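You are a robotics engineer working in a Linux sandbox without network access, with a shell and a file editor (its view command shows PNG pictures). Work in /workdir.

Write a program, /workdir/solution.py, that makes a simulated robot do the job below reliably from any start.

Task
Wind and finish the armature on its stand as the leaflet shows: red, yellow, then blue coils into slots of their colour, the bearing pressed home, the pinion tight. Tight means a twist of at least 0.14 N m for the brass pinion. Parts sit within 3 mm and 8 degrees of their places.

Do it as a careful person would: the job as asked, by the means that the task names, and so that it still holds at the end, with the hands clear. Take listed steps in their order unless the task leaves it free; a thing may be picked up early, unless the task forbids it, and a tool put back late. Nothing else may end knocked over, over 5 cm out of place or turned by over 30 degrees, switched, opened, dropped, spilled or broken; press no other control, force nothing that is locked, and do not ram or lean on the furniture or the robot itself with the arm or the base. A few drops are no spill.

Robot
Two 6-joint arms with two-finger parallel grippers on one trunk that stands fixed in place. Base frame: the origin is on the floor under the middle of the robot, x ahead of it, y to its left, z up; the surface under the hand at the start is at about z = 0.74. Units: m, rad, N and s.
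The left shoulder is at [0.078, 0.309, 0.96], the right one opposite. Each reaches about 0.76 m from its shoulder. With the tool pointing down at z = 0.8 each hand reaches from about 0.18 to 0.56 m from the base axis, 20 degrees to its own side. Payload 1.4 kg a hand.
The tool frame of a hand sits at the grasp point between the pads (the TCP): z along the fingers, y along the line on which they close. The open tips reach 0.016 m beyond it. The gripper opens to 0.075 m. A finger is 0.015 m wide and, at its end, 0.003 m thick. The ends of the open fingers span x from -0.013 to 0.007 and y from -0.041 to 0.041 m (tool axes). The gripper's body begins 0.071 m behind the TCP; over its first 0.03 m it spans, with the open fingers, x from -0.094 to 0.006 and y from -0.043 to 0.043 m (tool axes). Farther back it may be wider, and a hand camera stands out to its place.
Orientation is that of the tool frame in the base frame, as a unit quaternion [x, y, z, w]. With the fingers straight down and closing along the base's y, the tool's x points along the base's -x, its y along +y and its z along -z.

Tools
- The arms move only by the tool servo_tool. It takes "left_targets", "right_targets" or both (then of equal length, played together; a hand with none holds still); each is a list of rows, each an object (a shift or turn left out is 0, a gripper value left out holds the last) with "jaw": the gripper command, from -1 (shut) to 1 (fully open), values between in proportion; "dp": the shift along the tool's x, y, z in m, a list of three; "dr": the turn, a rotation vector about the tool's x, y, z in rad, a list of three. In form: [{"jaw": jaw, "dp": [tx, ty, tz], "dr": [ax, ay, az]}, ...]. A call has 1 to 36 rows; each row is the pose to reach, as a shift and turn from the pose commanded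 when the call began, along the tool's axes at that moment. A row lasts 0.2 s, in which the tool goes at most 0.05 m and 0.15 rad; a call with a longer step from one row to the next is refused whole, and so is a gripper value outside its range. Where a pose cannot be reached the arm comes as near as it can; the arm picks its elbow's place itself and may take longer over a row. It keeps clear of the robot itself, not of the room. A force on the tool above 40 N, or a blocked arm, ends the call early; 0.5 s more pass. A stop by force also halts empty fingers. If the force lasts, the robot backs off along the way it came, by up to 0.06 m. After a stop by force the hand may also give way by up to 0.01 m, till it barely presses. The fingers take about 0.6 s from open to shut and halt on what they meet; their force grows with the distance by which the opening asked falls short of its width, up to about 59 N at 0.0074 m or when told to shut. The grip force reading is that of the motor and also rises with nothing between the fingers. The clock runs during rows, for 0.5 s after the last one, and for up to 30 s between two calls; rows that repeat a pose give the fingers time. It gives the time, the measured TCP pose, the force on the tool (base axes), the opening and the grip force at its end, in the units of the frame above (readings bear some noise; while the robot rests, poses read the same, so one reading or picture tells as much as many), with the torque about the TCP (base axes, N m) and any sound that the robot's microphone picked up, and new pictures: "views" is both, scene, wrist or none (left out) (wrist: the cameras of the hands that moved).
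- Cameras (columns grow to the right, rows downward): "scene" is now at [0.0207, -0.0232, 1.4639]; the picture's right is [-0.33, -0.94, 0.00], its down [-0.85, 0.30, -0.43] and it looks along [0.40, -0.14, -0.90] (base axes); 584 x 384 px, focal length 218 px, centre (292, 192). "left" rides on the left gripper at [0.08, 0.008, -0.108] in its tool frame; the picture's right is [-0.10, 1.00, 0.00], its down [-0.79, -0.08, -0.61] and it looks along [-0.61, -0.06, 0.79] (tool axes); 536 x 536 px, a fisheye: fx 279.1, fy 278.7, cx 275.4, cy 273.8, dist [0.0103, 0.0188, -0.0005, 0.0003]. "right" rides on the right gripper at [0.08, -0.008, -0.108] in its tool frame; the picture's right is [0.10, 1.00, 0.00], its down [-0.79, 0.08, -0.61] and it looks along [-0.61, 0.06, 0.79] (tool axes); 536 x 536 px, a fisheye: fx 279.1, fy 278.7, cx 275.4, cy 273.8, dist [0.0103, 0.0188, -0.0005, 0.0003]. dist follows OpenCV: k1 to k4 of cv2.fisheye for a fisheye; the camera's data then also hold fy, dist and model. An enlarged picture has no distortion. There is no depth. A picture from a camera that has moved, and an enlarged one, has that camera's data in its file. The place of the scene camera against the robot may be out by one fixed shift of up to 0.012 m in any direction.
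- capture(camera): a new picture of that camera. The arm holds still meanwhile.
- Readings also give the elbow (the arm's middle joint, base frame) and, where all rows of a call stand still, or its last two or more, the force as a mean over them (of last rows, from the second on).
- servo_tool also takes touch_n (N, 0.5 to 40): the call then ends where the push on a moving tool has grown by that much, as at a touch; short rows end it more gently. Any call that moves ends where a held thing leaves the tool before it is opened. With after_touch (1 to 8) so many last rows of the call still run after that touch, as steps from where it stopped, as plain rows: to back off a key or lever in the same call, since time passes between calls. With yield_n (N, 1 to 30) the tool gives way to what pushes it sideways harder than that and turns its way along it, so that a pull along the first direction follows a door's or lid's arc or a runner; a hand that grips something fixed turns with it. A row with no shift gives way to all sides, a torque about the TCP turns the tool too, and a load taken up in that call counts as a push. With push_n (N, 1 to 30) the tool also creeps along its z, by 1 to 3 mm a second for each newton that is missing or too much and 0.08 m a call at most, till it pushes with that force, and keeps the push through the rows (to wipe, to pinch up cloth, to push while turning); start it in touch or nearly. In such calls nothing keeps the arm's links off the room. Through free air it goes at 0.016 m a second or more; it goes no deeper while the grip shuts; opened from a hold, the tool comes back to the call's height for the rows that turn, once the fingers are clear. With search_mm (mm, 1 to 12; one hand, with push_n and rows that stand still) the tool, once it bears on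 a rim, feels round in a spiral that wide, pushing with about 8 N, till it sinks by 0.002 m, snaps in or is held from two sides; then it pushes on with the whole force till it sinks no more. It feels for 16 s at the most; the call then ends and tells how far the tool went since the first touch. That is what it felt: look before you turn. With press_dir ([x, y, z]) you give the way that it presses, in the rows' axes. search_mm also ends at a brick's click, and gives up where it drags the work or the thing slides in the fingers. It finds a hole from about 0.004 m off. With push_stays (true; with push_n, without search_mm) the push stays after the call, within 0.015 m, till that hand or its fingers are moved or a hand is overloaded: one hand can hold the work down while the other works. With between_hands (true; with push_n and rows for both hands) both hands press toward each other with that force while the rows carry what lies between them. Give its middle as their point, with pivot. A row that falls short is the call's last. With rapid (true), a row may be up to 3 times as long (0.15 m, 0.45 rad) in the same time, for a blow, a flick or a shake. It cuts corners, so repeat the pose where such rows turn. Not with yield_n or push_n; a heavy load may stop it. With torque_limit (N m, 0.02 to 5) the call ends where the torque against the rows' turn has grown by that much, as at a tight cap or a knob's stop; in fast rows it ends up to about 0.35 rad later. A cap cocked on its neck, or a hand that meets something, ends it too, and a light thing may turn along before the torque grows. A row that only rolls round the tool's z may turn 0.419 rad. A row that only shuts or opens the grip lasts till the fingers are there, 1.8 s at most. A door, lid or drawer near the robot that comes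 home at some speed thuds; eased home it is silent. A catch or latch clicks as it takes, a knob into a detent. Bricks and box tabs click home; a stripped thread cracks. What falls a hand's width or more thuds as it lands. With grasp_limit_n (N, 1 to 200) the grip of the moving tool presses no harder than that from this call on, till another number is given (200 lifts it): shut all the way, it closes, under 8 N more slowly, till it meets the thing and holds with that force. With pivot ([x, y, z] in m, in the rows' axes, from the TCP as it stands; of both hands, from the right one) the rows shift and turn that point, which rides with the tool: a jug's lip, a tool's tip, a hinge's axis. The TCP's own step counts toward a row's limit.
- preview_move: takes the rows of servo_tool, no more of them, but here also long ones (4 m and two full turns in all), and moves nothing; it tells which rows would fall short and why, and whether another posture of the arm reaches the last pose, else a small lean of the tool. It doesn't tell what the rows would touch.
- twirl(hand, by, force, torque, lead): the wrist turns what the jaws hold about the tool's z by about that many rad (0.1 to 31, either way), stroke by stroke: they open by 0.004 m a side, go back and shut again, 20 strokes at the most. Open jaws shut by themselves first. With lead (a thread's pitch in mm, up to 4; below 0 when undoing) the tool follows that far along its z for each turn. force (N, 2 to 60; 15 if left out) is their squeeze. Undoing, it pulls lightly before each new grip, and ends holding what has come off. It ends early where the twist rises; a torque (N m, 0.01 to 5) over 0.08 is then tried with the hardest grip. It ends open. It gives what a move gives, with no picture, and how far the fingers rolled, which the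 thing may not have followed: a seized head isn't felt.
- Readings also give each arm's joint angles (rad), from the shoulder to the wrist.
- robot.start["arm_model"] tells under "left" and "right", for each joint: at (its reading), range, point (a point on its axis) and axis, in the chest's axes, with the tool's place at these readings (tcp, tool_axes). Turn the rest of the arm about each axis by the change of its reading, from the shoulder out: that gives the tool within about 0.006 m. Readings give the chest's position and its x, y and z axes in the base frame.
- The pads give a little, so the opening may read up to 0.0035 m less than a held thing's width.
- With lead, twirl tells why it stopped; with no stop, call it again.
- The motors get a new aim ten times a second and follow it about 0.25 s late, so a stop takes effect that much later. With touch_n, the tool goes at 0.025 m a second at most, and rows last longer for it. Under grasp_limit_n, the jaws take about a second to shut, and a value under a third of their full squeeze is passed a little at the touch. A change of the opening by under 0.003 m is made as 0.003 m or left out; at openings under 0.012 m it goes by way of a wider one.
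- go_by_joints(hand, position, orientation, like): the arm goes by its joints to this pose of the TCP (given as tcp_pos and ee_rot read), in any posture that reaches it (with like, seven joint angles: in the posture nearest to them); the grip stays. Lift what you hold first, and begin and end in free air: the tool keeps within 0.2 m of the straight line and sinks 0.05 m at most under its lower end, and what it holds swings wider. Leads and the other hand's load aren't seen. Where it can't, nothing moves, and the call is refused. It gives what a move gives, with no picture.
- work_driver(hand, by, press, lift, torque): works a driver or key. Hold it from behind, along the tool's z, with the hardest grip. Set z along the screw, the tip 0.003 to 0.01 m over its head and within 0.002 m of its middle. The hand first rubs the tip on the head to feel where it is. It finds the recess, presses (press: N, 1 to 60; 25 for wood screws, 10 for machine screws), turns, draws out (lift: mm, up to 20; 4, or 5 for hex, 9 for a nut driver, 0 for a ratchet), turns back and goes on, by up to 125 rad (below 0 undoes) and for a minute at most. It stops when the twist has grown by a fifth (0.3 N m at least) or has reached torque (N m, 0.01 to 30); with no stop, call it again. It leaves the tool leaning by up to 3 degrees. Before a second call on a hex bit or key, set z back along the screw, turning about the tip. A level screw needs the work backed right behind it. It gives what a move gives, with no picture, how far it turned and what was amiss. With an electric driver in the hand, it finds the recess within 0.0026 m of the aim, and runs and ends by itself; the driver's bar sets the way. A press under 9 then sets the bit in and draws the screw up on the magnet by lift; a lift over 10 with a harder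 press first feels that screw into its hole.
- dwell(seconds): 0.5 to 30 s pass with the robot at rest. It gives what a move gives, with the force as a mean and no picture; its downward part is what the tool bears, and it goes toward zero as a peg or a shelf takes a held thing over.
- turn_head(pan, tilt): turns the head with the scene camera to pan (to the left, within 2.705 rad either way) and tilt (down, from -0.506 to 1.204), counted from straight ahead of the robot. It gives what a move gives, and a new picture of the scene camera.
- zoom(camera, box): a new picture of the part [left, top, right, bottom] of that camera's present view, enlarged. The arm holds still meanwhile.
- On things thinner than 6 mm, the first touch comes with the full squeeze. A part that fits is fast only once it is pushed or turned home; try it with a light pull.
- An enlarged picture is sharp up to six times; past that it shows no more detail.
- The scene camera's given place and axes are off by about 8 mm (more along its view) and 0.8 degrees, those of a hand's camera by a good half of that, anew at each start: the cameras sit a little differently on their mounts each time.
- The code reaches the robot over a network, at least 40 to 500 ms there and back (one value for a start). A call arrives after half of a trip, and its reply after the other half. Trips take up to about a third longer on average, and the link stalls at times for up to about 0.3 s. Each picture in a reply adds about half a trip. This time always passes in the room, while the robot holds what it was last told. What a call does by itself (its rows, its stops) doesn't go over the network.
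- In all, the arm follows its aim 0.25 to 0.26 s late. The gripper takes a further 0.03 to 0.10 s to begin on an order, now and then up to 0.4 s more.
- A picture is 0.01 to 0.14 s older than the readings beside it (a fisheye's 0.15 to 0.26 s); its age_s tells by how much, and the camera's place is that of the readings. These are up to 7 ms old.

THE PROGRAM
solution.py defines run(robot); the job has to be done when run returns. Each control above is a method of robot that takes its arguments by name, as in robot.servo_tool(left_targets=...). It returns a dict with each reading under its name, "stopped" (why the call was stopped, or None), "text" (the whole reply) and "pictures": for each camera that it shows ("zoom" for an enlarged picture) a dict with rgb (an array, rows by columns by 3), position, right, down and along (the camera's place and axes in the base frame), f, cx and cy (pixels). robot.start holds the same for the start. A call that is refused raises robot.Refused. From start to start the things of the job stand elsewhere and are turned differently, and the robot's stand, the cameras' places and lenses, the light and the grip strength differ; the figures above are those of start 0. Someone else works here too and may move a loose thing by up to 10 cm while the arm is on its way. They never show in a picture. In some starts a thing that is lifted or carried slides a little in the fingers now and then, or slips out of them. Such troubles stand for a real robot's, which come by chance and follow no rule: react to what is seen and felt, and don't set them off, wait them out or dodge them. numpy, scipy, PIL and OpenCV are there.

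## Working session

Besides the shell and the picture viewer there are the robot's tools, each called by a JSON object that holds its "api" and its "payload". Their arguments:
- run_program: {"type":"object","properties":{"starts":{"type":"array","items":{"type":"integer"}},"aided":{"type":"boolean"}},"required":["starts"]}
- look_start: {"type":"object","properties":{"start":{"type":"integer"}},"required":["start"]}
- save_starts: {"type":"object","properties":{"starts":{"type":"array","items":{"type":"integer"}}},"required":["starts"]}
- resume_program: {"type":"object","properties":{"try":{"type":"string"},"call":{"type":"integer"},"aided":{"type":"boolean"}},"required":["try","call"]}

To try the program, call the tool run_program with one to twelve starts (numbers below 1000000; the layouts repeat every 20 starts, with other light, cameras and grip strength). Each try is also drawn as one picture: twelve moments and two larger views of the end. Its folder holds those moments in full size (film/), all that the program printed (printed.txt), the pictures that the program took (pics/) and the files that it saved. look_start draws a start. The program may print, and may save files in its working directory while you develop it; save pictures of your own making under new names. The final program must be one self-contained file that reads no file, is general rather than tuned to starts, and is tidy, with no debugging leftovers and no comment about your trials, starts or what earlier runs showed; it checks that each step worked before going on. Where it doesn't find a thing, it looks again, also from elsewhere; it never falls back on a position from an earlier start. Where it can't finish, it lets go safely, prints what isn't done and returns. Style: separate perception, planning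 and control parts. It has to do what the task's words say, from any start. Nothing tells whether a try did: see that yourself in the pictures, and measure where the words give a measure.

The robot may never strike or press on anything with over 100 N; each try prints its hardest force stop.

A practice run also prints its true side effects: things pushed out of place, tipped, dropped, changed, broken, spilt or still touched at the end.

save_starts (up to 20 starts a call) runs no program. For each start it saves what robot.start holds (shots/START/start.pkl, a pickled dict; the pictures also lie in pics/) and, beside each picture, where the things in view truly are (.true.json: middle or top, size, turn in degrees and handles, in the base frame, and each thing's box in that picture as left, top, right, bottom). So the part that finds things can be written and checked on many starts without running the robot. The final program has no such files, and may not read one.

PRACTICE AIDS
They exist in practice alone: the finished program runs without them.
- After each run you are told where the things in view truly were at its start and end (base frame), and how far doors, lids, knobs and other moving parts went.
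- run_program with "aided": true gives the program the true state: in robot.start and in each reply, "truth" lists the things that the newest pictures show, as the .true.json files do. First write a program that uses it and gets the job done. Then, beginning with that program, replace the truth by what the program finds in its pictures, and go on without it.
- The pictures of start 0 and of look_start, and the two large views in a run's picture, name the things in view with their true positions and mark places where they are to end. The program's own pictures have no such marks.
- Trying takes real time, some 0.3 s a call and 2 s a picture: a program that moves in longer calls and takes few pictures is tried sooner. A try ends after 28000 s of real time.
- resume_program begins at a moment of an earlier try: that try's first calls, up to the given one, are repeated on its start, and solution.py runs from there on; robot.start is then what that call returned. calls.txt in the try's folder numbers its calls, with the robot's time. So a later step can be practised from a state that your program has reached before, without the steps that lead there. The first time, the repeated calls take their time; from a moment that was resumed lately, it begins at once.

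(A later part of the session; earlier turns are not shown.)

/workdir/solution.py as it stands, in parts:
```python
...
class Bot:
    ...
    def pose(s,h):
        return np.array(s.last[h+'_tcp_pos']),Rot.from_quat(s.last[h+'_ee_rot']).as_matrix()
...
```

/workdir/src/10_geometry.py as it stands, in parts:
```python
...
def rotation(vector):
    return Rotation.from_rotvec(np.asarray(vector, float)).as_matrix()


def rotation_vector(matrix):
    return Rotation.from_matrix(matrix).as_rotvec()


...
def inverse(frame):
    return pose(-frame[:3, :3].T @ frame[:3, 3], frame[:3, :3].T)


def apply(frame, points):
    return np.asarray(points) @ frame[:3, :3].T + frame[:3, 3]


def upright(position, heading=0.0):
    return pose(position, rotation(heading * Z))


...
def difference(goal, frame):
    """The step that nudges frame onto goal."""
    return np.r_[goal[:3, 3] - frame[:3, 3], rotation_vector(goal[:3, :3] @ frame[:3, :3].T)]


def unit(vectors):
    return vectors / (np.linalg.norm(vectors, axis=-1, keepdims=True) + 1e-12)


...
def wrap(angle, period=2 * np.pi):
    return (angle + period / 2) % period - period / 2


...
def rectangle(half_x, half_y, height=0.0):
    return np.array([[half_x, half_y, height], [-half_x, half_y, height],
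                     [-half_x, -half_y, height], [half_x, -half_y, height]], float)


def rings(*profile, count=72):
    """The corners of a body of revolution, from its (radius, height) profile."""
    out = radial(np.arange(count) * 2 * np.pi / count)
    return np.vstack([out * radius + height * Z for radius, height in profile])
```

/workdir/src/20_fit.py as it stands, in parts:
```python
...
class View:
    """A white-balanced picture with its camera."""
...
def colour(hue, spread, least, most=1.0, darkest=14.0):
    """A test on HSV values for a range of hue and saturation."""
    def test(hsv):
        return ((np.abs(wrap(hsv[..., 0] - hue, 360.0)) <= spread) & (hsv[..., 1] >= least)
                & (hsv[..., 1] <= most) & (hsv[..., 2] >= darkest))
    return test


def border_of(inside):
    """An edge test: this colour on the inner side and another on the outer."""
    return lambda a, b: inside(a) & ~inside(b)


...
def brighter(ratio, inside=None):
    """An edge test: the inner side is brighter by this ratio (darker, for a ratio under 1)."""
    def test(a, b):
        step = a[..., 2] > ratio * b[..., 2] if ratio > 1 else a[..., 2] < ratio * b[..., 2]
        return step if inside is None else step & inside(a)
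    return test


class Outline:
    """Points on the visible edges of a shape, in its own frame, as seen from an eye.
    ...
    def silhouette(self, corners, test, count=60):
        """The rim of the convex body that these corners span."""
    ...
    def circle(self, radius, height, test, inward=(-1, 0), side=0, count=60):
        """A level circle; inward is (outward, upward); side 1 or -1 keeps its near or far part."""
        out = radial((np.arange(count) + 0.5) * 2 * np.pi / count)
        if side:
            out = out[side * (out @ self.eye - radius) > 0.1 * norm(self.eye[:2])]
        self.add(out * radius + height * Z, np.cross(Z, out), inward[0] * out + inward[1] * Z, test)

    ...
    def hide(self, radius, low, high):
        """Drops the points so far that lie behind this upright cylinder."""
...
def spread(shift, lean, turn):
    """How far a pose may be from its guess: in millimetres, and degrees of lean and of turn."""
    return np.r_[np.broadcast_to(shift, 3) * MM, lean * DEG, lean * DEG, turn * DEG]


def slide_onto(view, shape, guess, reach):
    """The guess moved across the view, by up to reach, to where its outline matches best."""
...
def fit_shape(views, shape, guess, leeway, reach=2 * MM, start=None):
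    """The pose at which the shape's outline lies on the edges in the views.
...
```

```bash
cd /workdir; cat > src/30_shapes.py <<'E'
# ======================================================================================
# Perception: the shapes of the things (millimetres, each in its own frame, z up)
# ======================================================================================

is_red = colour(0, 13, 0.45)
is_yellow = colour(50, 10, 0.55)
is_blue = colour(222, 14, 0.45)
is_stand_blue = colour(203, 22, 0.17, 0.75)
COIL_COLOURS = {"red": is_red, "yellow": is_yellow, "blue": is_blue}

STAND_EDGE = border_of(is_stand_blue)
ON_STAND = border_of(lambda hsv: ~is_stand_blue(hsv))
BOSS_FOOT = brighter(0.9, is_stand_blue)
BOSS_RIM = brighter(1.15, is_stand_blue)


def stand_shape(eye):
    """Origin on the bench under the socket; the socket's slot runs along y."""
    outline = Outline(eye)
    outline.silhouette(np.vstack([rectangle(50 - dx, 60 - dy, z) for dx, dy, z in (
        (0, 2.5, 0), (2.5, 0, 0), (0, 2.5, 6.9), (2.5, 0, 6.9), (1.8, 1.8, 10.6))]), STAND_EDGE, 150)
    for corner in rectangle(38, 48):
        outline.silhouette(corner + rings((4.2, 10.6), (4.2, 13.2), (3.6, 13.8), count=6)[:, [1, 0, 2]], ON_STAND, 18)
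    outline.hide(20, 0, 40)
    outline.circle(20.1, 10.6, BOSS_FOOT, (0, 1), side=1)
    outline.circle(20.1, 32.1, BOSS_RIM, side=1)
    outline.silhouette(np.vstack([rectangle(10.5 - cut, 14.9 - cut, z) for cut, z in ((0, 32.3), (0, 39.7), (2.5, 42.2))]),
                       ON_STAND, 50)
    return outline


E
cat > dev/an3.py <<'E'
exec(open('/workdir/dev/dv.py').read())
sys.path.insert(0,'dev'); from kin0 import Kin,J
import PIL.Image as I, PIL.ImageDraw as D
try:
    import matplotlib; print('mpl ok')
except Exception as e: print(e)
for s in (0,5):
    st=pickle.load(open(f'shots/{s}/start.pkl','rb')); K=Kin(st,'right')
    rec=pickle.load(open(f'runs/006_start{s}/rec.pkl','rb'))
    white=np.median(st['pictures']['right']['rgb'][100:220,150:400].reshape(-1,3),0)
    g=upright([0.45,-0.1,0.74]); q=None; first=None
    for tag,h,cp,cR,r in rec:
        qm=np.array(r['right_joint angles'])[J]; qc,_=K.ik(cp,cR,qm)
        line='%-8s q-qc '%tag+' '.join('%5.1f'%x for x in (qm-qc)*1e3)+' | p-p0 '+' '.join('%5.1f'%x for x in (np.array(r['right_tcp_pos'])-rec[0][2])*1e3)+' F '+' '.join('%5.1f'%x for x in r['right_force'])
        if 'pic' in r:
            v=View(r['pic'],white); g,_=slide_onto(v,stand_shape,g,0.02 if first is None else 0.004); f=fit_shape([v],stand_shape,g,spread(20,6,6),4*MM); g=f.pose
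            if first is None: first=g; print(g)
            # apparent motion of the stand at TCP = - true error change
            E=first@inverse(g); p=np.array(r['right_tcp_pos'])
            line+=' | err '+' '.join('%5.1f'%x for x in (apply(E,p)-p)*1e3)+' '+' '.join('%5.2f'%x for x in np.degrees(rotation_vector(E[:3,:3])))+' %.2f'%f.share
        if s==0 or 'pic' in r: print(line)
E
python3 dev/an3.py
```

```text
No module named 'matplotlib'
go       q-qc  -8.2 -23.1  29.0  26.1 -14.8  21.3 | p-p0 -10.7  -5.9   4.0 F  -6.8  -4.4  -1.3
dwell    q-qc  -8.2 -23.1  20.0  23.1 -12.8  16.3 | p-p0  -8.2  -4.7   5.4 F  -7.3  -4.7  -0.4
dwell    q-qc  -8.2 -23.1  20.0  23.1 -12.8  16.3 | p-p0  -8.0  -4.5   5.4 F  -7.3  -4.7  -1.0
dwell    q-qc  -7.2 -23.1  19.0  23.1 -12.8  16.3 | p-p0  -7.9  -4.3   5.4 F  -7.4  -4.2  -0.5
[[ 0.999  0.045  0.009  0.451]
 [-0.045  0.999 -0.024 -0.093]
 [-0.01   0.024  1.     0.745]
 [ 0.     0.     0.     1.   ]]
dwell    q-qc  -7.2 -21.1  17.0  23.1 -12.8  16.3 | p-p0  -7.3  -3.9   5.7 F  -6.8  -5.4  -0.5 | err   0.0   0.0  -0.0  0.00  0.00  0.00 0.83
ax0 2    q-qc  -5.2 -28.6  24.9  17.7 -12.6  16.3 | p-p0  -5.8  -3.0   6.8 F  -8.5  -3.9  -0.7
ax0 4    q-qc  -3.2 -29.2  26.0  12.3 -12.4  17.4 | p-p0  -3.0  -2.0   7.0 F  -8.8  -4.7  -0.2 | err   0.1   0.1  -0.1 -0.04 -0.07  0.01 0.80
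ax0 6    q-qc  -2.2 -26.9  23.2   6.7 -12.3  15.4 | p-p0   0.5  -0.6   6.4 F  -9.0  -5.4   0.0
ax0 8    q-qc  -0.2 -25.7  20.6   1.1 -12.1  15.3 | p-p0   3.4   0.4   5.7 F  -7.8  -3.6  -0.6 | err  -0.2   0.8  -0.0 -0.01 -0.13  0.15 0.80
ax0 10   q-qc  -0.2 -28.6  25.2  -4.6 -11.9  16.3 | p-p0   5.6   0.8   5.6 F  -8.9  -5.2  -1.4
ax0 12   q-qc   1.8 -27.5  25.0 -10.5  -9.8  16.3 | p-p0   8.9   2.2   5.9 F  -8.7  -4.3  -0.5 | err  -0.2   1.6  -0.3 -0.06 -0.20  0.25 0.77
ax0 10   q-qc  -0.2 -19.6  10.2  -4.6  -9.9  14.3 | p-p0   9.2   2.7   6.0 F  -3.9  -2.9  -0.2
ax0 8    q-qc  -0.2 -11.7  -3.4   1.1 -10.1  12.3 | p-p0   8.9   3.0   6.2 F   1.2   0.0   0.7 | err  -0.2   0.6  -0.4 -0.03 -0.17  0.12 0.77
ax0 6    q-qc  -1.2  -3.9 -16.8   6.7 -10.3  10.4 | p-p0   8.6   3.4   6.1 F   2.0  -0.4   0.6
ax0 4    q-qc  -3.2   1.8 -18.0  12.3 -10.4   8.4 | p-p0   5.3   2.2   3.3 F   4.4   2.7   1.0 | err   0.3  -0.1  -0.6 -0.05 -0.08  0.05 0.78
ax0 2    q-qc  -5.2   9.4 -14.1  17.7 -10.6   6.3 | p-p0   1.1   0.0  -0.1 F   5.5   2.9   1.2
ax0 0    q-qc  -7.2  16.9 -18.0  21.1 -10.8   4.3 | p-p0  -1.4  -1.1  -1.8 F   5.5   3.2   0.9 | err  -0.0   0.1  -0.7 -0.06  0.04  0.06 0.83
ax0 -2   q-qc  -7.3  22.4 -14.8  23.3 -11.0   2.3 | p-p0  -4.6  -2.5  -5.1 F   7.3   4.0   0.0
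ax0 -4   q-qc  -9.4  29.8 -15.4  22.5 -11.2   0.2 | p-p0  -6.8  -3.3  -7.4 F   7.3   3.7   0.1 | err  -0.2   0.3  -1.3 -0.02  0.01  0.10 0.83
ax0 -6   q-qc  -9.5  36.1 -20.8  26.6 -11.3  -1.9 | p-p0  -8.4  -3.3  -8.6 F   8.0   4.5  -0.1
ax0 -8   q-qc  -9.6  41.4 -16.1  24.6 -11.5  -4.0 | p-p0 -12.0  -4.3 -11.5 F   9.5   4.1  -0.5 | err  -0.2   0.6  -1.6  0.02  0.03  0.14 0.82
ax0 -10  q-qc -10.7  37.6 -15.3  24.5 -11.7  -6.1 | p-p0 -13.4  -4.4 -10.6 F   9.1   4.3  -0.4
ax0 -12  q-qc -10.8  39.8 -13.3  22.3 -11.9  -8.2 | p-p0 -15.7  -5.0 -11.6 F   9.2   3.5  -0.6 | err  -0.2   0.7  -1.4  0.02  0.02  0.15 0.80
ax0 -10  q-qc  -8.7  32.6  -1.3  17.5 -11.7  -4.1 | p-p0 -15.7  -4.8 -11.5 F   5.7   1.4  -0.1
ax0 -8   q-qc  -6.6  25.4  10.9  12.6 -11.5  -4.0 | p-p0 -15.7  -4.7 -11.5 F   1.7   0.1  -2.1 | err  -0.2   0.9  -1.2  0.02 -0.01  0.15 0.81
ax0 -6   q-qc  -4.5  18.1  23.2   7.6 -11.3  -1.9 | p-p0 -15.5  -4.7 -11.4 F  -0.7  -0.9  -1.6
ax0 -4   q-qc  -2.4  10.8  26.6   3.5 -11.2   0.2 | p-p0 -13.5  -3.6  -9.8 F  -4.0  -1.5  -2.4 | err  -0.5   1.2  -1.0  0.03 -0.05  0.19 0.83
ax0 -2   q-qc  -2.3   3.4  28.2  -1.7 -11.0   2.3 | p-p0 -10.4  -2.6  -7.7 F  -4.4  -1.5  -1.7
ax0 0    q-qc  -0.2  -4.1  24.0  -6.9 -10.8   4.3 | p-p0  -5.4  -0.5  -4.3 F  -5.3  -2.3  -1.2 | err  -0.2   1.2  -0.8 -0.03 -0.10  0.22 0.87
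ax1 2    q-qc  -2.2  -6.0  21.7  -9.8 -11.1   0.4 | p-p0  -3.5   1.4  -2.0 F  -5.7  -3.6  -2.4
ax1 4    q-qc  -4.2 -10.0  26.5 -12.6 -11.5  -3.6 | p-p0  -3.6   1.9  -1.9 F  -6.2  -3.1  -1.9 | err   0.4   0.4  -0.5 -0.06 -0.13  0.09 0.89
ax1 6    q-qc  -8.1 -14.0  26.3 -15.6 -11.8  -5.5 | p-p0  -1.6   3.1  -0.4 F  -6.6  -4.4  -1.7
ax1 8    q-qc -10.0 -18.0  28.3 -18.5 -12.2  -9.4 | p-p0  -0.8   4.7   0.7 F  -6.6  -4.2  -2.2 | err   1.0  -0.2  -0.5 -0.07 -0.20  0.08 0.86
ax1 10   q-qc  -8.9 -22.1  30.4 -21.5 -12.5 -13.3 | p-p0  -0.5   7.2   1.8 F  -7.5  -5.2  -1.3
ax1 12   q-qc  -7.8 -26.3  25.5 -22.6 -12.8 -14.2 | p-p0   1.4  10.8   4.3 F  -8.1  -5.4  -1.6 | err   1.4  -0.1  -0.1 -0.09 -0.23  0.12 0.83
ax1 10   q-qc  -3.9 -20.1  18.4 -21.5 -12.5 -10.3 | p-p0   1.5  11.1   4.3 F  -7.5  -3.7  -0.1
ax1 8    q-qc  -0.0 -16.0  11.3 -18.5 -12.2  -6.4 | p-p0   1.9  10.7   4.4 F  -4.3  -2.3  -0.1 | err   0.9   0.5  -0.2 -0.08 -0.17  0.18 0.81
ax1 6    q-qc   0.9 -12.0   4.3 -15.6 -11.8  -2.5 | p-p0   2.5   9.5   4.3 F  -1.1  -1.4   0.1
ax1 4    q-qc   2.8  -8.0  -2.5 -12.6 -11.5   1.4 | p-p0   2.7   9.1   4.3 F   0.4   0.6   0.8 | err   0.1   2.3  -0.2 -0.10 -0.17  0.39 0.81
ax1 2    q-qc   6.8  -4.0  -9.3  -9.8 -11.1   5.4 | p-p0   2.7   8.9   4.3 F   1.0   1.5   0.6
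ax1 0    q-qc   8.8  -0.1 -16.0  -6.9  -8.8   7.3 | p-p0   2.9   8.0   4.0 F   3.2   3.3   1.7 | err  -0.3   2.6  -0.4 -0.11 -0.17  0.38 0.80
ax1 -2   q-qc   9.7   3.8 -17.6  -4.2  -8.5  11.3 | p-p0   2.5   6.1   3.0 F   3.4   2.4   1.1
ax1 -4   q-qc   7.7   5.6 -19.1  -1.4  -8.1  15.3 | p-p0   2.2   4.1   2.0 F   4.0   2.7   0.4 | err  -0.4   2.4  -0.4 -0.09 -0.10  0.35 0.81
ax1 -6   q-qc  10.7   9.4 -16.5   1.3  -7.8  16.3 | p-p0   0.5   1.2   0.1 F   5.0   2.8   0.7
ax1 -8   q-qc   7.8  13.1 -12.9   3.9  -7.4  15.3 | p-p0  -1.2  -2.3  -2.2 F   4.6   3.7   0.0 | err  -0.8   2.5  -0.5 -0.04 -0.06  0.36 0.84
ax1 -10  q-qc   9.8  16.8 -13.1   6.5  -7.1  15.3 | p-p0  -1.8  -4.5  -3.1 F   6.2   3.3   0.5
ax1 -12  q-qc   6.9  20.4 -18.3   9.1  -6.7  14.3 | p-p0  -1.0  -7.1  -3.4 F   5.7   3.4   1.4 | err  -1.2   2.5  -1.0 -0.01 -0.03  0.37 0.85
ax1 -10  q-qc   2.8  16.8 -12.1   6.5  -7.1  10.3 | p-p0  -1.1  -7.3  -3.4 F   6.1   4.1  -0.5
ax1 -8   q-qc  -1.2  13.1  -3.9   3.9  -7.4   6.3 | p-p0  -1.3  -6.9  -3.4 F   3.3   1.8  -0.4 | err  -0.9   1.9  -1.0 -0.06 -0.04  0.30 0.85
ax1 -6   q-qc  -1.3   9.4   2.5   1.3  -7.8   2.3 | p-p0  -2.1  -5.9  -3.5 F   1.9   1.2  -1.1
ax1 -4   q-qc  -4.3   5.6   6.9  -1.4  -8.1   0.3 | p-p0  -2.3  -5.5  -3.5 F  -1.7   0.0   0.0 | err  -0.1   0.2  -0.9 -0.00 -0.07  0.13 0.83
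ax1 -2   q-qc  -8.3   1.8  13.4  -4.2  -8.5  -3.7 | p-p0  -2.4  -5.0  -3.5 F  -0.4  -0.4  -0.4
ax1 0    q-qc -10.2  -2.1  20.0  -6.9  -8.8  -7.7 | p-p0  -2.6  -4.5  -3.5 F  -3.3  -2.9  -2.5 | err   0.2  -0.1  -0.6 -0.01 -0.11  0.12 0.82
ax2 2    q-qc  -8.2  -0.2  23.9 -11.8  -8.8  -7.7 | p-p0  -2.7  -3.7  -3.2 F  -4.9  -4.0  -1.4
ax2 4    q-qc  -8.2   1.6  23.0 -18.6  -8.8  -7.7 | p-p0  -1.4  -3.1  -1.8 F  -4.3  -3.0  -2.2 | err   0.4   0.1  -0.9  0.00 -0.16  0.13 0.83
ax2 6    q-qc  -8.2   3.3  20.1 -21.5  -8.8  -7.7 | p-p0   0.3  -2.1   0.1 F  -5.0  -2.3  -1.2
ax2 8    q-qc  -7.2   5.0  20.3 -22.4  -8.8  -7.7 | p-p0  -0.4  -2.1   1.3 F  -4.4  -3.9  -1.3 | err   0.6   0.2  -1.2 -0.04 -0.17  0.10 0.82
ax2 10   q-qc  -7.2   6.6  23.6 -23.3  -8.8  -7.7 | p-p0  -0.7  -2.4   2.0 F  -5.0  -3.9  -2.2
ax2 12   q-qc  -7.2   8.2  24.0 -23.2  -8.8  -7.7 | p-p0  -0.6  -2.2   3.7 F  -4.8  -2.3  -2.9 | err   0.6   0.7  -1.0 -0.06 -0.20  0.09 0.80
ax2 10   q-qc  -7.2   4.6  16.6 -16.3  -8.8  -7.7 | p-p0  -0.5  -1.9   4.0 F  -1.6  -1.3  -1.6
ax2 8    q-qc  -7.2   5.0  11.3  -9.4  -8.8  -7.7 | p-p0  -0.4  -1.7   4.0 F  -1.4  -2.5  -2.2 | err   0.3   0.0  -0.7 -0.08 -0.11  0.12 0.82
ax2 6    q-qc  -7.2   1.3   6.1  -2.5  -8.8  -7.7 | p-p0  -0.3  -1.9   3.7 F   0.9   0.0   1.0
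ax2 4    q-qc  -5.2   1.6   1.0   2.4  -8.8  -7.7 | p-p0  -0.3  -1.8   3.7 F   1.2  -0.6   0.9 | err   0.2  -0.1  -0.4 -0.07 -0.06  0.13 0.82
ax2 2    q-qc  -5.2  -0.2  -4.1   9.2  -8.8  -7.7 | p-p0  -0.3  -1.7   3.6 F   2.4  -0.2   0.2
ax2 0    q-qc  -5.2  -2.1  -9.0  16.1  -8.8  -7.7 | p-p0  -0.4  -1.6   3.5 F   2.3   1.1   1.2 | err   0.2  -0.0  -0.4 -0.08 -0.08  0.12 0.80
ax2 -2   q-qc  -5.2  -4.0 -11.9  22.8  -8.8  -7.7 | p-p0  -0.5  -1.5   3.3 F   3.3   1.3   1.2
ax2 -4   q-qc  -5.2  -5.9 -16.7  24.6  -8.8  -7.7 | p-p0   0.1  -0.7   3.2 F   3.0   1.5   2.3 | err   0.5  -0.2  -0.3 -0.07 -0.07  0.14 0.83
ax2 -6   q-qc  -5.2  -7.9 -13.4  24.3  -8.8  -6.7 | p-p0  -0.6  -1.2   1.0 F   3.7   1.0   1.7
ax2 -8   q-qc  -5.2 -10.0 -16.0  24.0  -8.8  -6.7 | p-p0   0.4  -0.5   0.3 F   3.3   1.9   2.1 | err   0.4   0.0   0.0 -0.07 -0.05  0.14 0.82
ax2 -10  q-qc  -5.2 -12.1 -17.6  23.7  -8.8  -6.7 | p-p0   0.7  -0.3  -0.8 F   2.4   1.0   1.6
ax2 -12  q-qc  -3.2 -14.3 -16.1  25.3  -8.8  -6.7 | p-p0   0.4  -0.3  -2.2 F   2.1   1.4   1.7 | err   0.5   0.1  -0.0 -0.11 -0.12  0.13 0.83
ax2 -10  q-qc  -5.2 -12.1 -10.6  16.6  -7.8  -6.7 | p-p0   0.4  -0.4  -2.5 F   1.6  -0.2   1.5
ax2 -8   q-qc  -3.2 -10.0  -6.0  12.0  -7.8  -6.7 | p-p0   0.3  -0.3  -2.5 F  -0.3  -0.5   0.8 | err   0.4   0.1  -0.1 -0.05 -0.13  0.15 0.83
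ax2 -6   q-qc  -3.2  -7.9  -1.4   5.3  -7.8  -6.7 | p-p0   0.2  -0.3  -2.5 F  -0.9  -0.8   0.7
ax2 -4   q-qc  -3.2  -5.9   3.3  -1.4  -7.8  -6.7 | p-p0   0.2  -0.2  -2.5 F  -2.3  -1.1   0.0 | err   0.5   0.2  -0.3 -0.06 -0.12  0.16 0.83
ax2 -2   q-qc  -3.2  -4.0   8.1  -8.2  -7.8  -6.7 | p-p0   0.2  -0.2  -2.4 F  -2.8  -2.1   0.2
ax2 0    q-qc  -3.2  -2.1  12.0 -14.9  -7.8  -6.7 | p-p0   0.1  -0.2  -2.3 F  -2.8  -1.0  -1.9 | err   0.6   0.2  -0.5 -0.03 -0.17  0.15 0.83
rot0 1   q-qc   0.7   6.1  -1.7  -1.6   5.2  -3.2 | p-p0   0.7  -0.6  -2.1 F   2.1   1.7   0.6
rot0 2   q-qc   3.6  14.2 -15.1  11.7  19.3   1.2 | p-p0   1.2  -1.5  -2.0 F   4.3   2.4   0.1 | err  -0.3   1.6  -0.6 -0.33 -0.18  0.33 0.85
rot0 3   q-qc   7.6  21.9 -14.4  22.8  21.5   5.4 | p-p0  -3.0  -1.5  -4.8 F   6.2   3.9   0.1
rot0 4   q-qc   8.6  27.5 -19.4  28.8  20.7   9.6 | p-p0  -3.7  -1.3  -6.6 F   7.3   3.6   0.5 | err  -0.8   2.0  -1.2 -0.29 -0.21  0.39 0.87
rot0 3   q-qc   2.6  19.9  -0.4  10.8   4.5   5.4 | p-p0  -4.6  -1.9  -7.7 F   3.7   2.3  -0.2
rot0 2   q-qc  -0.4  12.2  12.9  -1.3  -8.7   1.2 | p-p0  -4.9  -1.1  -7.6 F  -0.3  -0.3  -2.8 | err  -0.1   1.4  -1.1 -0.05 -0.13  0.26 0.87
rot0 1   q-qc  -4.3   6.1  15.3 -12.6 -17.8  -3.2 | p-p0  -2.4  -0.3  -5.6 F  -4.8  -2.6  -1.5
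rot0 0   q-qc  -8.2  -2.1  22.0 -21.9 -15.8  -6.7 | p-p0  -0.3  -1.5  -4.1 F  -6.0  -3.9  -1.6 | err   0.5   0.2  -0.8  0.03 -0.17  0.09 0.84
rot0 -1  q-qc -11.1 -10.6  18.9 -23.5 -19.7 -11.3 | p-p0   1.7  -1.0  -0.3 F  -5.4  -4.1  -1.1
rot0 -2  q-qc  -9.9 -19.3  26.0 -27.2 -23.5 -15.9 | p-p0   1.3  -0.3   1.6 F  -7.1  -5.0  -1.9 | err   0.9   0.2  -0.2 -0.04 -0.15  0.10 0.81
rot0 -3  q-qc  -8.7 -28.2  29.4 -29.1 -16.3 -14.7 | p-p0   1.5  -1.0   3.9 F  -8.1  -5.2  -0.6
rot0 -4  q-qc  -9.4 -30.4  27.0 -29.2 -17.9 -14.5 | p-p0   2.0   0.0   5.4 F  -9.3  -5.8  -1.0 | err   1.2   0.2   0.3 -0.02 -0.10  0.14 0.82
rot0 -3  q-qc  -3.7 -19.2  12.4 -13.1  -2.3  -9.7 | p-p0   1.9  -0.4   5.2 F  -2.8  -3.1   0.5
rot0 -2  q-qc  -0.9 -10.3  -2.0   0.8   9.5  -4.9 | p-p0   2.6  -1.2   5.1 F   0.4   0.1   0.2 | err  -0.1   0.9   0.1 -0.33 -0.04  0.32 0.78
rot0 -1  q-qc   2.9  -1.6 -16.1  12.5  23.3  -2.3 | p-p0   2.6  -1.4   5.1 F   4.0   1.9   2.0
rot0 0   q-qc   8.8   4.9 -23.0  26.1  22.2   2.3 | p-p0  -0.5   0.0   3.5 F   3.3   2.4   2.9 | err  -0.2   1.6  -0.1 -0.35 -0.08  0.37 0.82
rot1 1   q-qc   8.8  -9.5   3.5   2.5  21.4   4.7 | p-p0  -0.6  -0.2   3.3 F  -1.0  -0.2   0.1
rot1 2   q-qc   7.7 -25.3  19.6 -18.3  19.5   7.1 | p-p0   0.2   0.9   5.3 F  -9.6  -4.0  -0.8 | err   0.4   2.0   0.1 -0.39 -0.27  0.27 0.78
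rot1 3   q-qc   7.7 -31.5  30.2 -31.4  18.5   9.7 | p-p0   1.2   1.4   5.0 F  -9.0  -4.0  -2.3
rot1 4   q-qc  10.5 -32.0  30.3 -29.6  23.4  12.3 | p-p0   1.2   1.8   5.3 F  -9.3  -3.8  -1.1 | err   0.4   1.6  -0.7 -0.18 -0.51  0.34 0.78
rot1 3   q-qc   7.7 -12.5  -2.8   1.6  13.5   9.7 | p-p0   1.2   1.9   6.0 F  -1.9   0.4   0.5
rot1 2   q-qc   4.7   2.7 -22.4  25.7   7.5   7.1 | p-p0  -0.7   0.8   3.9 F   4.9   2.7   1.8 | err  -0.6   1.8  -0.6 -0.17 -0.11  0.41 0.80
rot1 1   q-qc   1.8  19.5 -15.5  30.5  -0.6   4.7 | p-p0  -4.4  -1.5  -3.2 F   7.1   3.9   1.2
rot1 0   q-qc  -1.2  33.9 -20.0  32.1  -7.8   2.3 | p-p0  -5.0  -1.5  -8.1 F   8.3   4.7   0.6 | err  -0.9   1.9  -1.0 -0.05  0.04  0.37 0.87
rot1 -1  q-qc  -1.3  43.0 -20.1  32.5 -12.1   0.0 | p-p0  -6.8  -1.7 -12.3 F   9.4   3.4   0.3
rot1 -2  q-qc  -2.4  36.9 -11.7  24.7 -17.4  -2.2 | p-p0  -6.0  -1.5 -10.9 F   9.1   4.6   0.2 | err  -0.4   0.7  -1.1 -0.05  0.04  0.15 0.86
rot1 -3  q-qc  -5.5  40.4 -15.9  26.8 -16.9  -2.3 | p-p0  -5.2  -2.0 -11.2 F   9.6   3.8   0.3
rot1 -4  q-qc  -8.7  39.6 -16.8  27.7 -16.4  -4.3 | p-p0  -4.6  -3.6 -11.4 F   8.8   3.5  -0.3 | err  -0.2   0.4  -1.2 -0.15  0.07  0.12 0.87
rot1 -3  q-qc  -5.5  24.4   8.1  -1.2  -6.9  -2.3 | p-p0  -3.8  -3.3 -11.2 F   2.8   0.5  -1.8
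rot1 -2  q-qc  -2.4   8.9  17.3 -20.3   0.6  -0.2 | p-p0  -0.9  -1.8  -8.2 F  -3.4  -1.5  -3.1 | err   0.3   0.4  -0.7 -0.16 -0.16  0.11 0.89
rot1 -1  q-qc   0.7  -5.0  25.9 -28.5   8.9   0.0 | p-p0   0.2  -1.4  -4.1 F  -6.2  -2.9  -2.1
rot1 0   q-qc  -0.2 -20.1  15.0 -23.9  15.2   2.3 | p-p0   4.0  -0.6   4.5 F  -7.6  -4.2  -1.8 | err   0.4   0.8   0.2 -0.28 -0.26  0.24 0.84
rot2 1   q-qc   0.6 -20.3  13.3 -16.9  16.6  18.6 | p-p0   2.5  -0.7   4.4 F  -6.2  -3.4  -1.1
rot2 2   q-qc  -0.5 -20.5  13.6 -16.9  16.0  18.8 | p-p0   2.7  -1.2   4.5 F  -5.0  -2.0  -0.4 | err   0.6   0.4  -0.0 -0.29 -0.24  0.14 0.82
rot2 3   q-qc  -1.7 -20.6  13.9 -16.9  17.4  16.1 | p-p0   2.9  -1.5   4.5 F  -6.9  -3.3  -1.6
rot2 4   q-qc  -0.8 -20.7  14.1 -16.9  18.9  18.3 | p-p0   3.0  -1.6   4.6 F  -4.5  -3.1  -0.4 | err   1.0  -0.2  -0.1 -0.33 -0.29 -0.02 0.80
rot2 3   q-qc   0.3 -20.6  12.9 -16.9  19.4   1.1 | p-p0   3.2  -1.7   4.6 F  -5.1  -2.3  -1.0
rot2 2   q-qc  -0.5 -20.5  12.6 -16.9  18.0 -14.2 | p-p0   3.4  -1.8   4.6 F  -6.2  -1.9  -1.0 | err   0.9   0.3  -0.0 -0.27 -0.29  0.22 0.80
rot2 1   q-qc   0.6 -18.3  12.3 -16.9  16.6 -17.4 | p-p0   3.4  -1.5   4.6 F  -5.0  -2.4  -0.5
rot2 0   q-qc   1.8 -18.1  12.0 -16.9  15.2 -14.7 | p-p0   3.3  -1.0   4.8 F  -4.6  -2.8  -0.9 | err   0.3   0.5   0.1 -0.28 -0.22  0.32 0.82
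rot2 -1  q-qc   0.9 -17.9   9.6 -17.0  13.8 -19.0 | p-p0   3.4  -0.7   4.8 F  -4.1  -1.0  -0.2
rot2 -2  q-qc   2.0 -17.6   9.2 -17.0  12.4 -16.2 | p-p0   3.4  -0.1   4.7 F  -3.9  -2.4  -0.2 | err   0.1   1.3  -0.1 -0.33 -0.20  0.42 0.82
rot2 -3  q-qc   2.1 -17.3   8.7 -15.0  11.0 -20.5 | p-p0   3.4   0.1   4.7 F  -5.8  -2.0  -0.1
rot2 -4  q-qc   3.3 -17.0   8.1 -15.1   9.6 -20.8 | p-p0   3.2   0.4   4.6 F  -4.1  -1.8   0.1 | err  -0.3   1.6  -0.1 -0.35 -0.21  0.46 0.80
rot2 -3  q-qc   2.1 -17.3   8.7 -15.0   9.0  -0.5 | p-p0   3.2   0.7   4.6 F  -4.2  -2.0   0.2
rot2 -2  q-qc   1.0 -17.6   9.2 -15.0  10.4  13.8 | p-p0   3.2   0.7   4.5 F  -5.0  -1.2  -1.1 | err  -0.3   1.2  -0.2 -0.34 -0.18  0.30 0.82
rot2 -1  q-qc  -0.1 -15.9   9.6 -15.0  11.8  18.0 | p-p0   3.3   0.3   4.5 F  -3.6  -1.7  -1.1
rot2 0   q-qc  -1.2 -16.1   8.0 -14.9  13.2  18.3 | p-p0   3.5  -0.4   4.4 F  -4.3  -1.3   0.3 | err   0.4   0.7  -0.0 -0.36 -0.25  0.14 0.80
[[ 1.    -0.026  0.009  0.458]
 [ 0.026  0.999  0.028 -0.103]
 [-0.01  -0.028  1.     0.741]
 [ 0.     0.     0.     1.   ]]
dwell    q-qc  -5.3 -24.7  23.1 -21.4 -17.8 -16.7 | p-p0   0.4   0.8   4.6 F  -7.8  -3.0  -0.7 | err   0.0   0.0   0.0  0.00  0.00  0.00 0.80
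ax0 4    q-qc  -1.2 -25.8  21.1 -22.2 -17.5 -12.6 | p-p0   4.6   2.1   5.3 F  -8.7  -4.7  -1.6 | err  -0.4   0.9  -0.3 -0.06 -0.08  0.06 0.81
ax0 8    q-qc  -0.2 -29.3  23.7 -21.3 -17.1  -8.7 | p-p0   7.7   2.9   5.8 F  -9.9  -4.5  -1.0 | err  -0.8   1.6   0.1 -0.04 -0.02  0.19 0.82
ax0 12   q-qc   3.7 -29.1  24.1 -21.9 -16.8  -6.7 | p-p0  11.1   3.9   6.0 F  -8.5  -4.1  -2.4 | err  -0.7   2.3  -0.1 -0.18 -0.01  0.10 0.81
ax0 8    q-qc  -0.2 -13.3  -1.3 -10.3 -17.1  -8.7 | p-p0  10.7   4.3   6.0 F  -0.8  -0.2   0.7 | err  -0.6   1.5  -0.5 -0.07  0.03  0.14 0.79
ax0 4    q-qc  -1.2   0.2  -9.9  -1.2 -17.5 -12.6 | p-p0   5.7   2.9   2.1 F   3.7   2.6   2.1 | err  -0.3   0.5  -0.7 -0.09  0.06  0.04 0.83
ax0 0    q-qc  -3.3  14.3  -9.9   9.6 -17.8 -16.7 | p-p0  -1.0   0.2  -3.2 F   6.1   2.2   0.6 | err  -0.1  -0.3  -0.6 -0.11  0.06 -0.07 0.81
ax0 -4   q-qc  -7.4  29.2 -13.2  16.0 -18.2 -17.8 | p-p0  -6.3  -2.0  -7.4 F   7.8   3.3   0.2 | err  -0.3  -0.8  -0.8 -0.17  0.07 -0.16 0.80
ax0 -8   q-qc  -9.6  37.8 -10.9  16.1 -18.5 -18.0 | p-p0 -11.1  -3.5 -11.8 F   9.4   4.0   0.3 | err  -0.4  -1.3  -1.3 -0.16  0.09 -0.14 0.78
ax0 -12  q-qc  -8.9  35.1  -9.1  15.9 -18.9 -17.3 | p-p0 -15.6  -3.0 -11.0 F   9.1   4.3  -0.5 | err  -0.6  -1.3  -0.9 -0.14  0.03 -0.17 0.77
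ax0 -8   q-qc  -4.6  20.8  15.1   6.1 -18.5 -13.0 | p-p0 -15.5  -2.9 -10.9 F   1.7   0.4  -0.6 | err  -0.8  -1.0  -0.8 -0.12 -0.01 -0.16 0.76
ax0 -4   q-qc  -0.4   8.2  28.8  -4.0 -16.2  -8.8 | p-p0 -12.6  -1.9  -9.1 F  -3.4  -1.9  -1.9 | err  -0.8  -0.8  -1.0 -0.16  0.05 -0.11 0.80
ax0 0    q-qc  -0.3  -6.7  25.1 -13.4 -15.8  -4.7 | p-p0  -4.6   1.0  -3.3 F  -4.9  -3.4  -1.4 | err  -1.0   1.0  -0.7 -0.06 -0.01  0.06 0.83
ax1 4    q-qc  -4.2 -13.6  24.6 -19.1 -16.5 -12.6 | p-p0  -1.7   4.1  -0.3 F  -5.8  -4.2  -2.5 | err  -0.4  -0.4  -0.9 -0.15  0.07 -0.11 0.82
ax1 8    q-qc  -9.1 -21.6  22.4 -23.0 -17.2 -16.4 | p-p0   1.1   7.4   2.9 F  -6.6  -5.0  -1.2 | err   0.1  -0.6  -0.3 -0.06  0.03 -0.10 0.80
ax1 12   q-qc  -7.9 -27.9  27.7 -25.0 -17.9 -16.2 | p-p0   0.4  11.5   4.7 F  -9.1  -5.3  -0.8 | err   0.1  -0.2   0.1 -0.27  0.17 -0.11 0.87
ax1 8    q-qc  -2.1 -19.6  13.4 -19.0 -17.2  -8.4 | p-p0   0.9  11.1   4.6 F  -4.9  -2.5  -0.5 | err  -0.4   0.9   0.2 -0.25  0.16 -0.09 0.87
ax1 4    q-qc   2.8 -11.6   1.6 -13.1 -16.5  -0.6 | p-p0   1.7   9.7   4.6 F  -1.9  -0.2   0.3 | err  -1.2   1.8  -0.6 -0.02  0.10  0.17 0.82
ax1 0    q-qc   6.7  -5.7 -11.9  -7.4 -15.8   6.3 | p-p0   2.3   7.4   4.5 F   1.5   2.1   1.7 | err  -1.1   2.2   0.3 -0.28  0.31  0.08 0.86
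ax1 -4   q-qc   7.7   2.0 -13.0  -1.9 -15.1  14.2 | p-p0   1.0   3.8   2.3 F   2.6   2.6   1.4 | err  -0.2   2.9   1.1 -0.18  0.05  0.05 0.84
ax1 -8   q-qc   7.7   9.5  -6.7   1.5 -13.4  16.3 | p-p0  -2.4  -2.3  -2.1 F   4.3   3.7   1.3 | err  -1.2   1.9  -0.3 -0.13  0.03  0.04 0.80
ax1 -12  q-qc   6.8  15.8  -6.1   6.6 -12.7  16.3 | p-p0  -3.7  -7.2  -4.5 F   4.7   3.2   0.8 | err  -1.1   2.0  -0.3 -0.09  0.02  0.07 0.84
ax1 -8   q-qc   0.7   8.5   6.3   1.5 -13.4   6.3 | p-p0  -3.8  -7.0  -4.5 F   1.8   1.4  -0.5 | err  -0.8   1.2  -0.2 -0.14 -0.04 -0.01 0.81
ax1 -4   q-qc  -4.3   2.0  17.0  -1.9 -14.1   0.2 | p-p0  -4.5  -5.7  -4.3 F  -3.9  -1.6  -0.9 | err  -0.1  -0.4  -0.2 -0.11 -0.05 -0.21 0.83
ax1 0    q-qc -10.3  -5.7  25.1  -7.4 -14.8  -7.7 | p-p0  -3.8  -3.9  -3.5 F  -4.0  -4.4  -1.0 | err  -0.1  -0.7  -0.6 -0.15 -0.03 -0.18 0.82
ax2 4    q-qc  -8.3  -2.1  24.1 -20.0 -14.8  -7.7 | p-p0  -1.3  -2.3  -1.0 F  -4.5  -3.4  -1.8 | err   0.2  -0.4  -0.5 -0.07 -0.02 -0.16 0.83
ax2 8    q-qc  -8.3   1.4  24.4 -22.8 -14.8  -7.7 | p-p0  -1.3  -1.9   1.6 F  -4.4  -2.9  -1.8 | err   0.4  -0.3  -0.5 -0.11 -0.06 -0.20 0.83
ax2 12   q-qc  -8.3   4.6  26.1 -22.7 -14.8  -7.7 | p-p0  -1.6  -2.2   3.9 F  -3.1  -3.2  -3.0 | err   0.4   0.1  -0.7 -0.15 -0.05 -0.19 0.78
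ax2 8    q-qc  -7.3   1.4  15.4  -8.8 -14.8  -7.7 | p-p0  -1.6  -2.0   4.0 F  -1.1  -1.6  -1.7 | err   0.1  -0.1  -0.6 -0.18  0.04 -0.20 0.80
ax2 4    q-qc  -7.3  -2.1   5.1   5.0 -14.8  -7.7 | p-p0  -1.6  -1.7   4.0 F   0.1  -0.6  -0.6 | err   0.2  -0.0  -0.4 -0.23  0.07 -0.20 0.81
ax2 0    q-qc  -7.3  -5.7  -4.9  18.6 -14.8  -7.7 | p-p0  -1.7  -1.3   4.0 F   0.3   0.1   0.7 | err   0.1  -0.1  -0.3 -0.20  0.05 -0.20 0.80
ax2 -4   q-qc  -7.3  -9.6  -9.5  16.1 -14.8  -6.7 | p-p0   0.1  -0.4   2.5 F   3.1   0.8   2.3 | err  -0.1  -0.0  -0.1 -0.12  0.06 -0.16 0.82
ax2 -8   q-qc  -5.3 -13.6 -14.9  19.5 -14.8  -6.7 | p-p0   1.5   0.5   1.4 F   2.1   0.7   1.9 | err  -0.1  -0.5  -0.2 -0.13  0.04 -0.15 0.81
ax2 -12  q-qc  -5.3 -17.9 -13.9  16.8 -14.8  -6.7 | p-p0   1.7   0.6  -1.6 F   1.9   0.8   2.5 | err   0.5  -0.4   0.7 -0.05 -0.08 -0.13 0.82
ax2 -8   q-qc  -5.3 -13.6  -0.9   1.5 -14.8  -6.7 | p-p0   1.0   0.4  -2.6 F   0.1  -1.0   0.9 | err  -0.2  -0.7  -0.2 -0.11 -0.00 -0.15 0.83
ax2 -4   q-qc  -5.3  -9.6   8.5  -9.9 -14.8  -6.7 | p-p0   0.9   0.4  -2.6 F  -1.3  -0.9  -0.3 | err  -0.1  -0.4  -0.5 -0.16 -0.04 -0.17 0.82
ax2 0    q-qc  -5.3  -5.7  16.1 -21.4 -14.8  -6.7 | p-p0   0.5   0.3  -2.4 F  -3.7  -3.0  -0.4 | err   0.1  -0.2  -0.6 -0.10 -0.09 -0.14 0.82
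rot0 2   q-qc   1.5  10.5  -9.0   5.3  14.3   1.1 | p-p0   1.2  -0.9  -2.2 F   1.1   0.5  -1.0 | err  -0.5   0.8  -0.6 -0.32 -0.09  0.06 0.82
rot0 4   q-qc   6.5  24.8 -11.2  20.3  20.7   9.6 | p-p0  -3.6  -2.0  -7.0 F   6.2   3.9  -0.7 | err  -1.2   0.3  -0.5 -0.58  0.06  0.08 0.84
rot0 2   q-qc  -1.5  10.5  13.0  -7.7 -10.7   1.1 | p-p0  -3.4  -0.6  -6.9 F  -3.0  -2.1  -1.5 | err  -0.7  -0.1  -0.5 -0.11 -0.01 -0.04 0.82
rot0 0   q-qc  -7.3  -5.7  19.1 -21.4 -17.8  -6.7 | p-p0   0.0  -0.5  -2.8 F  -4.7  -3.2  -1.2 | err   0.3  -0.1  -0.5  0.11 -0.08 -0.14 0.82
rot0 -2  q-qc -10.0 -20.9  18.1 -19.7 -23.6 -13.9 | p-p0   1.1   0.0   3.8 F  -7.7  -4.8  -1.6 | err   0.5  -0.2  -0.4  0.07  0.01 -0.18 0.82
rot0 -4  q-qc  -9.5 -25.0  21.1 -21.6 -22.0 -18.5 | p-p0   1.9   0.1   5.0 F  -8.1  -6.1  -1.1 | err   0.8   0.4  -0.8  0.09 -0.19 -0.13 0.81
rot0 -2  q-qc   1.0  -6.9  -7.9   6.3   7.4  -9.9 | p-p0   1.6  -0.4   5.1 F   1.4   0.7   1.7 | err  -0.0  -0.1  -0.5 -0.28 -0.06 -0.09 0.81
rot0 0   q-qc   6.7   8.3 -18.9  23.6  22.2  -0.7 | p-p0  -0.5  -1.1   1.4 F   3.2   2.1   0.8 | err  -1.3   0.8  -0.6 -0.55 -0.00  0.09 0.82
rot1 2   q-qc   7.7 -22.9  25.7 -25.8  22.5   4.1 | p-p0   0.5   0.0   2.4 F  -7.8  -3.6  -1.0 | err  -0.6   1.4  -0.6 -0.34 -0.22  0.05 0.82
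rot1 4   q-qc   6.5 -27.6  25.4 -24.0  19.4   7.3 | p-p0   0.9   0.6   4.9 F  -8.4  -4.1  -1.0 | err  -0.9   1.5  -0.8 -0.37 -0.24  0.04 0.79
rot1 2   q-qc   0.7   7.1 -17.3  24.2   5.5   4.1 | p-p0  -1.2  -0.8   2.0 F   4.4   2.2   2.4 | err  -1.1   1.1  -0.7 -0.41  0.04 -0.01 0.80
rot1 0   q-qc  -1.3  36.3  -7.9  21.6  -8.8  -0.7 | p-p0  -6.3  -2.2 -12.0 F   8.6   3.0  -0.2 | err  -1.9  -0.9  -0.9 -0.36  0.31 -0.10 0.81
rot1 -2  q-qc  -6.5  44.2 -23.5  27.2 -20.5  -5.2 | p-p0  -4.0  -0.9 -11.7 F   8.6   3.2  -1.2 | err  -0.5  -0.8  -1.2 -0.13  0.11 -0.15 0.82
rot1 -4  q-qc  -8.8  39.9 -15.6  23.3 -22.4  -8.3 | p-p0  -4.0  -2.8 -11.7 F   8.0   4.2  -0.3 | err  -0.8  -1.1  -1.2 -0.11  0.16 -0.14 0.82
rot1 -2  q-qc  -2.5  11.2  22.5 -23.8  -5.5  -5.2 | p-p0  -2.2  -1.7  -9.7 F  -3.0  -1.7  -1.7 | err  -0.1  -0.3  -1.2 -0.06 -0.18 -0.05 0.83
rot1 0   q-qc   1.7 -19.7  19.1 -23.4  10.2  -0.7 | p-p0   2.1  -0.2   2.6 F  -5.6  -3.3  -0.8 | err   0.5   1.3  -0.6 -0.11 -0.40  0.04 0.80
rot2 2   q-qc  -0.6 -20.1  16.8 -14.3  13.0  22.8 | p-p0   1.0  -0.7   3.6 F  -6.7  -2.7  -1.0 | err  -0.2   0.5  -0.4 -0.25 -0.13 -0.33 0.82
rot2 4   q-qc  -0.9 -18.4  15.2 -14.3  15.8  22.3 | p-p0   1.5  -1.1   3.8 F  -5.3  -3.1   0.0 | err   0.1  -0.5  -0.4 -0.23 -0.14 -0.31 0.83
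rot2 2   q-qc  -0.6 -18.1  14.8 -13.3  13.0 -10.2 | p-p0   1.5  -2.1   4.0 F  -2.6  -1.2   0.5 | err  -0.1   0.2  -0.4 -0.27 -0.15  0.06 0.81
rot2 0   q-qc   1.7 -17.7  12.1 -11.4  10.2 -16.7 | p-p0   1.3  -1.0   4.0 F  -7.0  -5.1  -1.1 | err  -0.5   0.3  -0.4 -0.24 -0.15  0.18 0.79
rot2 -2  q-qc   2.0 -17.2  11.3 -11.5   7.4 -19.2 | p-p0   1.5  -0.6   3.9 F  -5.3  -3.5  -0.1 | err  -0.6   1.3  -0.3 -0.27 -0.13  0.27 0.81
rot2 -4  q-qc   4.2 -16.6   9.3 -11.5   4.6 -18.8 | p-p0   1.3   0.8   3.9 F  -4.7  -2.2  -0.6 | err  -0.9   1.6  -0.4 -0.24 -0.12  0.33 0.80
rot2 -2  q-qc   2.0 -15.2  10.3 -11.5   7.4  13.8 | p-p0   1.3   1.0   3.9 F  -5.4  -2.9  -0.3 | err  -0.7   1.7  -0.3 -0.31 -0.10  0.04 0.81
rot2 0   q-qc  -0.3 -15.7  11.1 -11.4  10.2  18.3 | p-p0   1.4   0.1   4.0 F  -4.6  -2.2   0.6 | err  -0.6   1.1  -0.4 -0.26 -0.10 -0.07 0.80
```

```bash
cd /workdir; cat > src/50_kinematics.py <<'E'
# ======================================================================================
# Planning: the arm's kinematics
# ======================================================================================

JOINTS = [0, 1, 3, 4, 5, 6]


class Kinematics:
    """One arm's six joints, from the model that the robot gives at the start."""

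    def __init__(self, start, side):
        model, chest = start["arm_model"][side], np.array(start["chest position"])
        self.home = np.array(model["at"])[JOINTS]
        self.low, self.high = np.array(model["range"])[JOINTS].T
        self.points = np.array(model["point"])[JOINTS] + chest
        self.axes = unit(np.array(model["axis"])[JOINTS])
        self.crosses = [np.cross(np.eye(3), axis) for axis in self.axes]
        self.tool = pose(model["tcp"] + chest, Rotation.from_matrix(np.transpose(model["tool_axes"])).as_matrix())

    def chain(self, joints):
        """The tool's pose and its Jacobian."""
        link, axes, points = np.eye(4), [], []
        for axis, cross, point, angle in zip(self.axes, self.crosses, self.points, joints - self.home):
            axes.append(link[:3, :3] @ axis)
            points.append(apply(link, point))
            turn = np.eye(3) + np.sin(angle) * cross + (1 - np.cos(angle)) * cross @ cross
            link = link @ pose(point - turn @ point, turn)
        tool = link @ self.tool
        return tool, np.vstack([np.cross(axes, tool[:3, 3] - np.array(points)).T, np.transpose(axes)])

    def forward(self, joints):
        return self.chain(joints)[0]

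    def bearing(self, point):
        """The direction in which the arm reaches out to this point."""
        way = point - self.points[0]
        return np.arctan2(way[1], way[0])

    def solve(self, goal, joints=None):
        """The joint angles for a tool pose, limits aside, or None where the arm is too short."""
        if joints is None:
            bearing = self.bearing(goal[:3, 3])
            turn = wrap(np.arctan2(-goal[0, 1], goal[1, 1]) - bearing)
            joints = np.array([self.axes[0, 2] * bearing, 0.6, 1.3, 1.0, np.pi / 2, np.sign(self.axes[5, 2]) * turn])
        for _ in range(30):
            tool, jacobian = self.chain(joints)
            error = difference(goal, tool)
            if np.abs(error).max() < 1e-6:
                return joints
            step = np.linalg.solve(jacobian.T @ jacobian + 1e-6 * np.eye(6), jacobian.T @ error)
            joints = joints + step * min(1.0, 0.5 / np.abs(step).max())
        return None

    def margin(self, joints):
        """How far the joints are from their nearest limit; the stretched elbow counts as one."""
        if joints is None:
            return -np.pi
        return min((joints - self.low).min(), (self.high - joints).min(), joints[2] - 0.3)


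def hand_axes(heading, tilt):
    """Fingers down, the camera looking along heading, the tips swung ahead by tilt."""
    return rotation(heading * Z) @ rotation(-tilt * Y) @ np.diag([-1.0, 1.0, -1.0])


E
cat > dev/e4.py <<'E'
import pickle
def run(robot):
    h='right'; K=Kinematics(robot.start,h); cmd=K.home.copy(); last=robot.start; rec=[]
    def meas(r):
        q=np.array(r[h+'_joint angles'])[JOINTS]; T,J=K.chain(q)
        e=difference(pose(r[h+'_tcp_pos'],Rotation.from_quat(r[h+'_ee_rot']).as_matrix()),T)
        w=np.r_[[1/0.1e-3]*3,[1/0.6e-3]*3]; A=np.vstack([J*w[:,None],np.eye(6)/0.3e-3])
        return q+np.linalg.lstsq(A,np.r_[e*w,np.zeros(6)],rcond=None)[0]
    def send(qs,tag):
        nonlocal cmd,last
        B=inverse(K.forward(cmd)); rows=[]
        for q in qs:
            T=B@K.forward(q); rows.append(dict(dp=list(T[:3,3]),dr=list(rotation_vector(T[:3,:3]))))
        q0=meas(last); last=robot.servo_tool(**{h+'_targets':rows}); cmd=qs[-1]
        rec.append((tag,q0,meas(last),np.array(qs),np.r_[last[h+'_force'],last[h+'_torque']],last['clock']))
    goal=K.solve(pose([0.43,-0.105,0.88],hand_axes(20*DEG,15*DEG)))
    send([cmd+(goal-cmd)*(i+1)/14 for i in range(14)],'go')
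    C=np.array([0,-5.5,-5,0,0,0])*1e-3; L=np.array([9,33,20,24,20,17])*1e-3; PRE=np.array([4,0,0,0,7,7])*1e-3
    rng=np.random.default_rng(1)
    send([meas(last)+C+PRE],'relax')
    for n in (1,2):
        for k in range(60):
            q=meas(last); d=rng.uniform(-5,12,6)*1e-3; s=np.where(rng.random(6)<0.5+(goal-q)/0.06,1,-1)
            push=q+C+s*(L+d)
            send([push]*n+[q+s*np.maximum(d,0)+C+PRE],('pulse',n,s,d))
            send([meas(last)+C+PRE],'relax')
    for k in range(5):
        send([cmd]*10,'rest')
    pickle.dump(rec,open('rec.pkl','wb'))
E
cat src/00* src/10* src/50* dev/e4.py > solution.py
```

```text
(no output)
```

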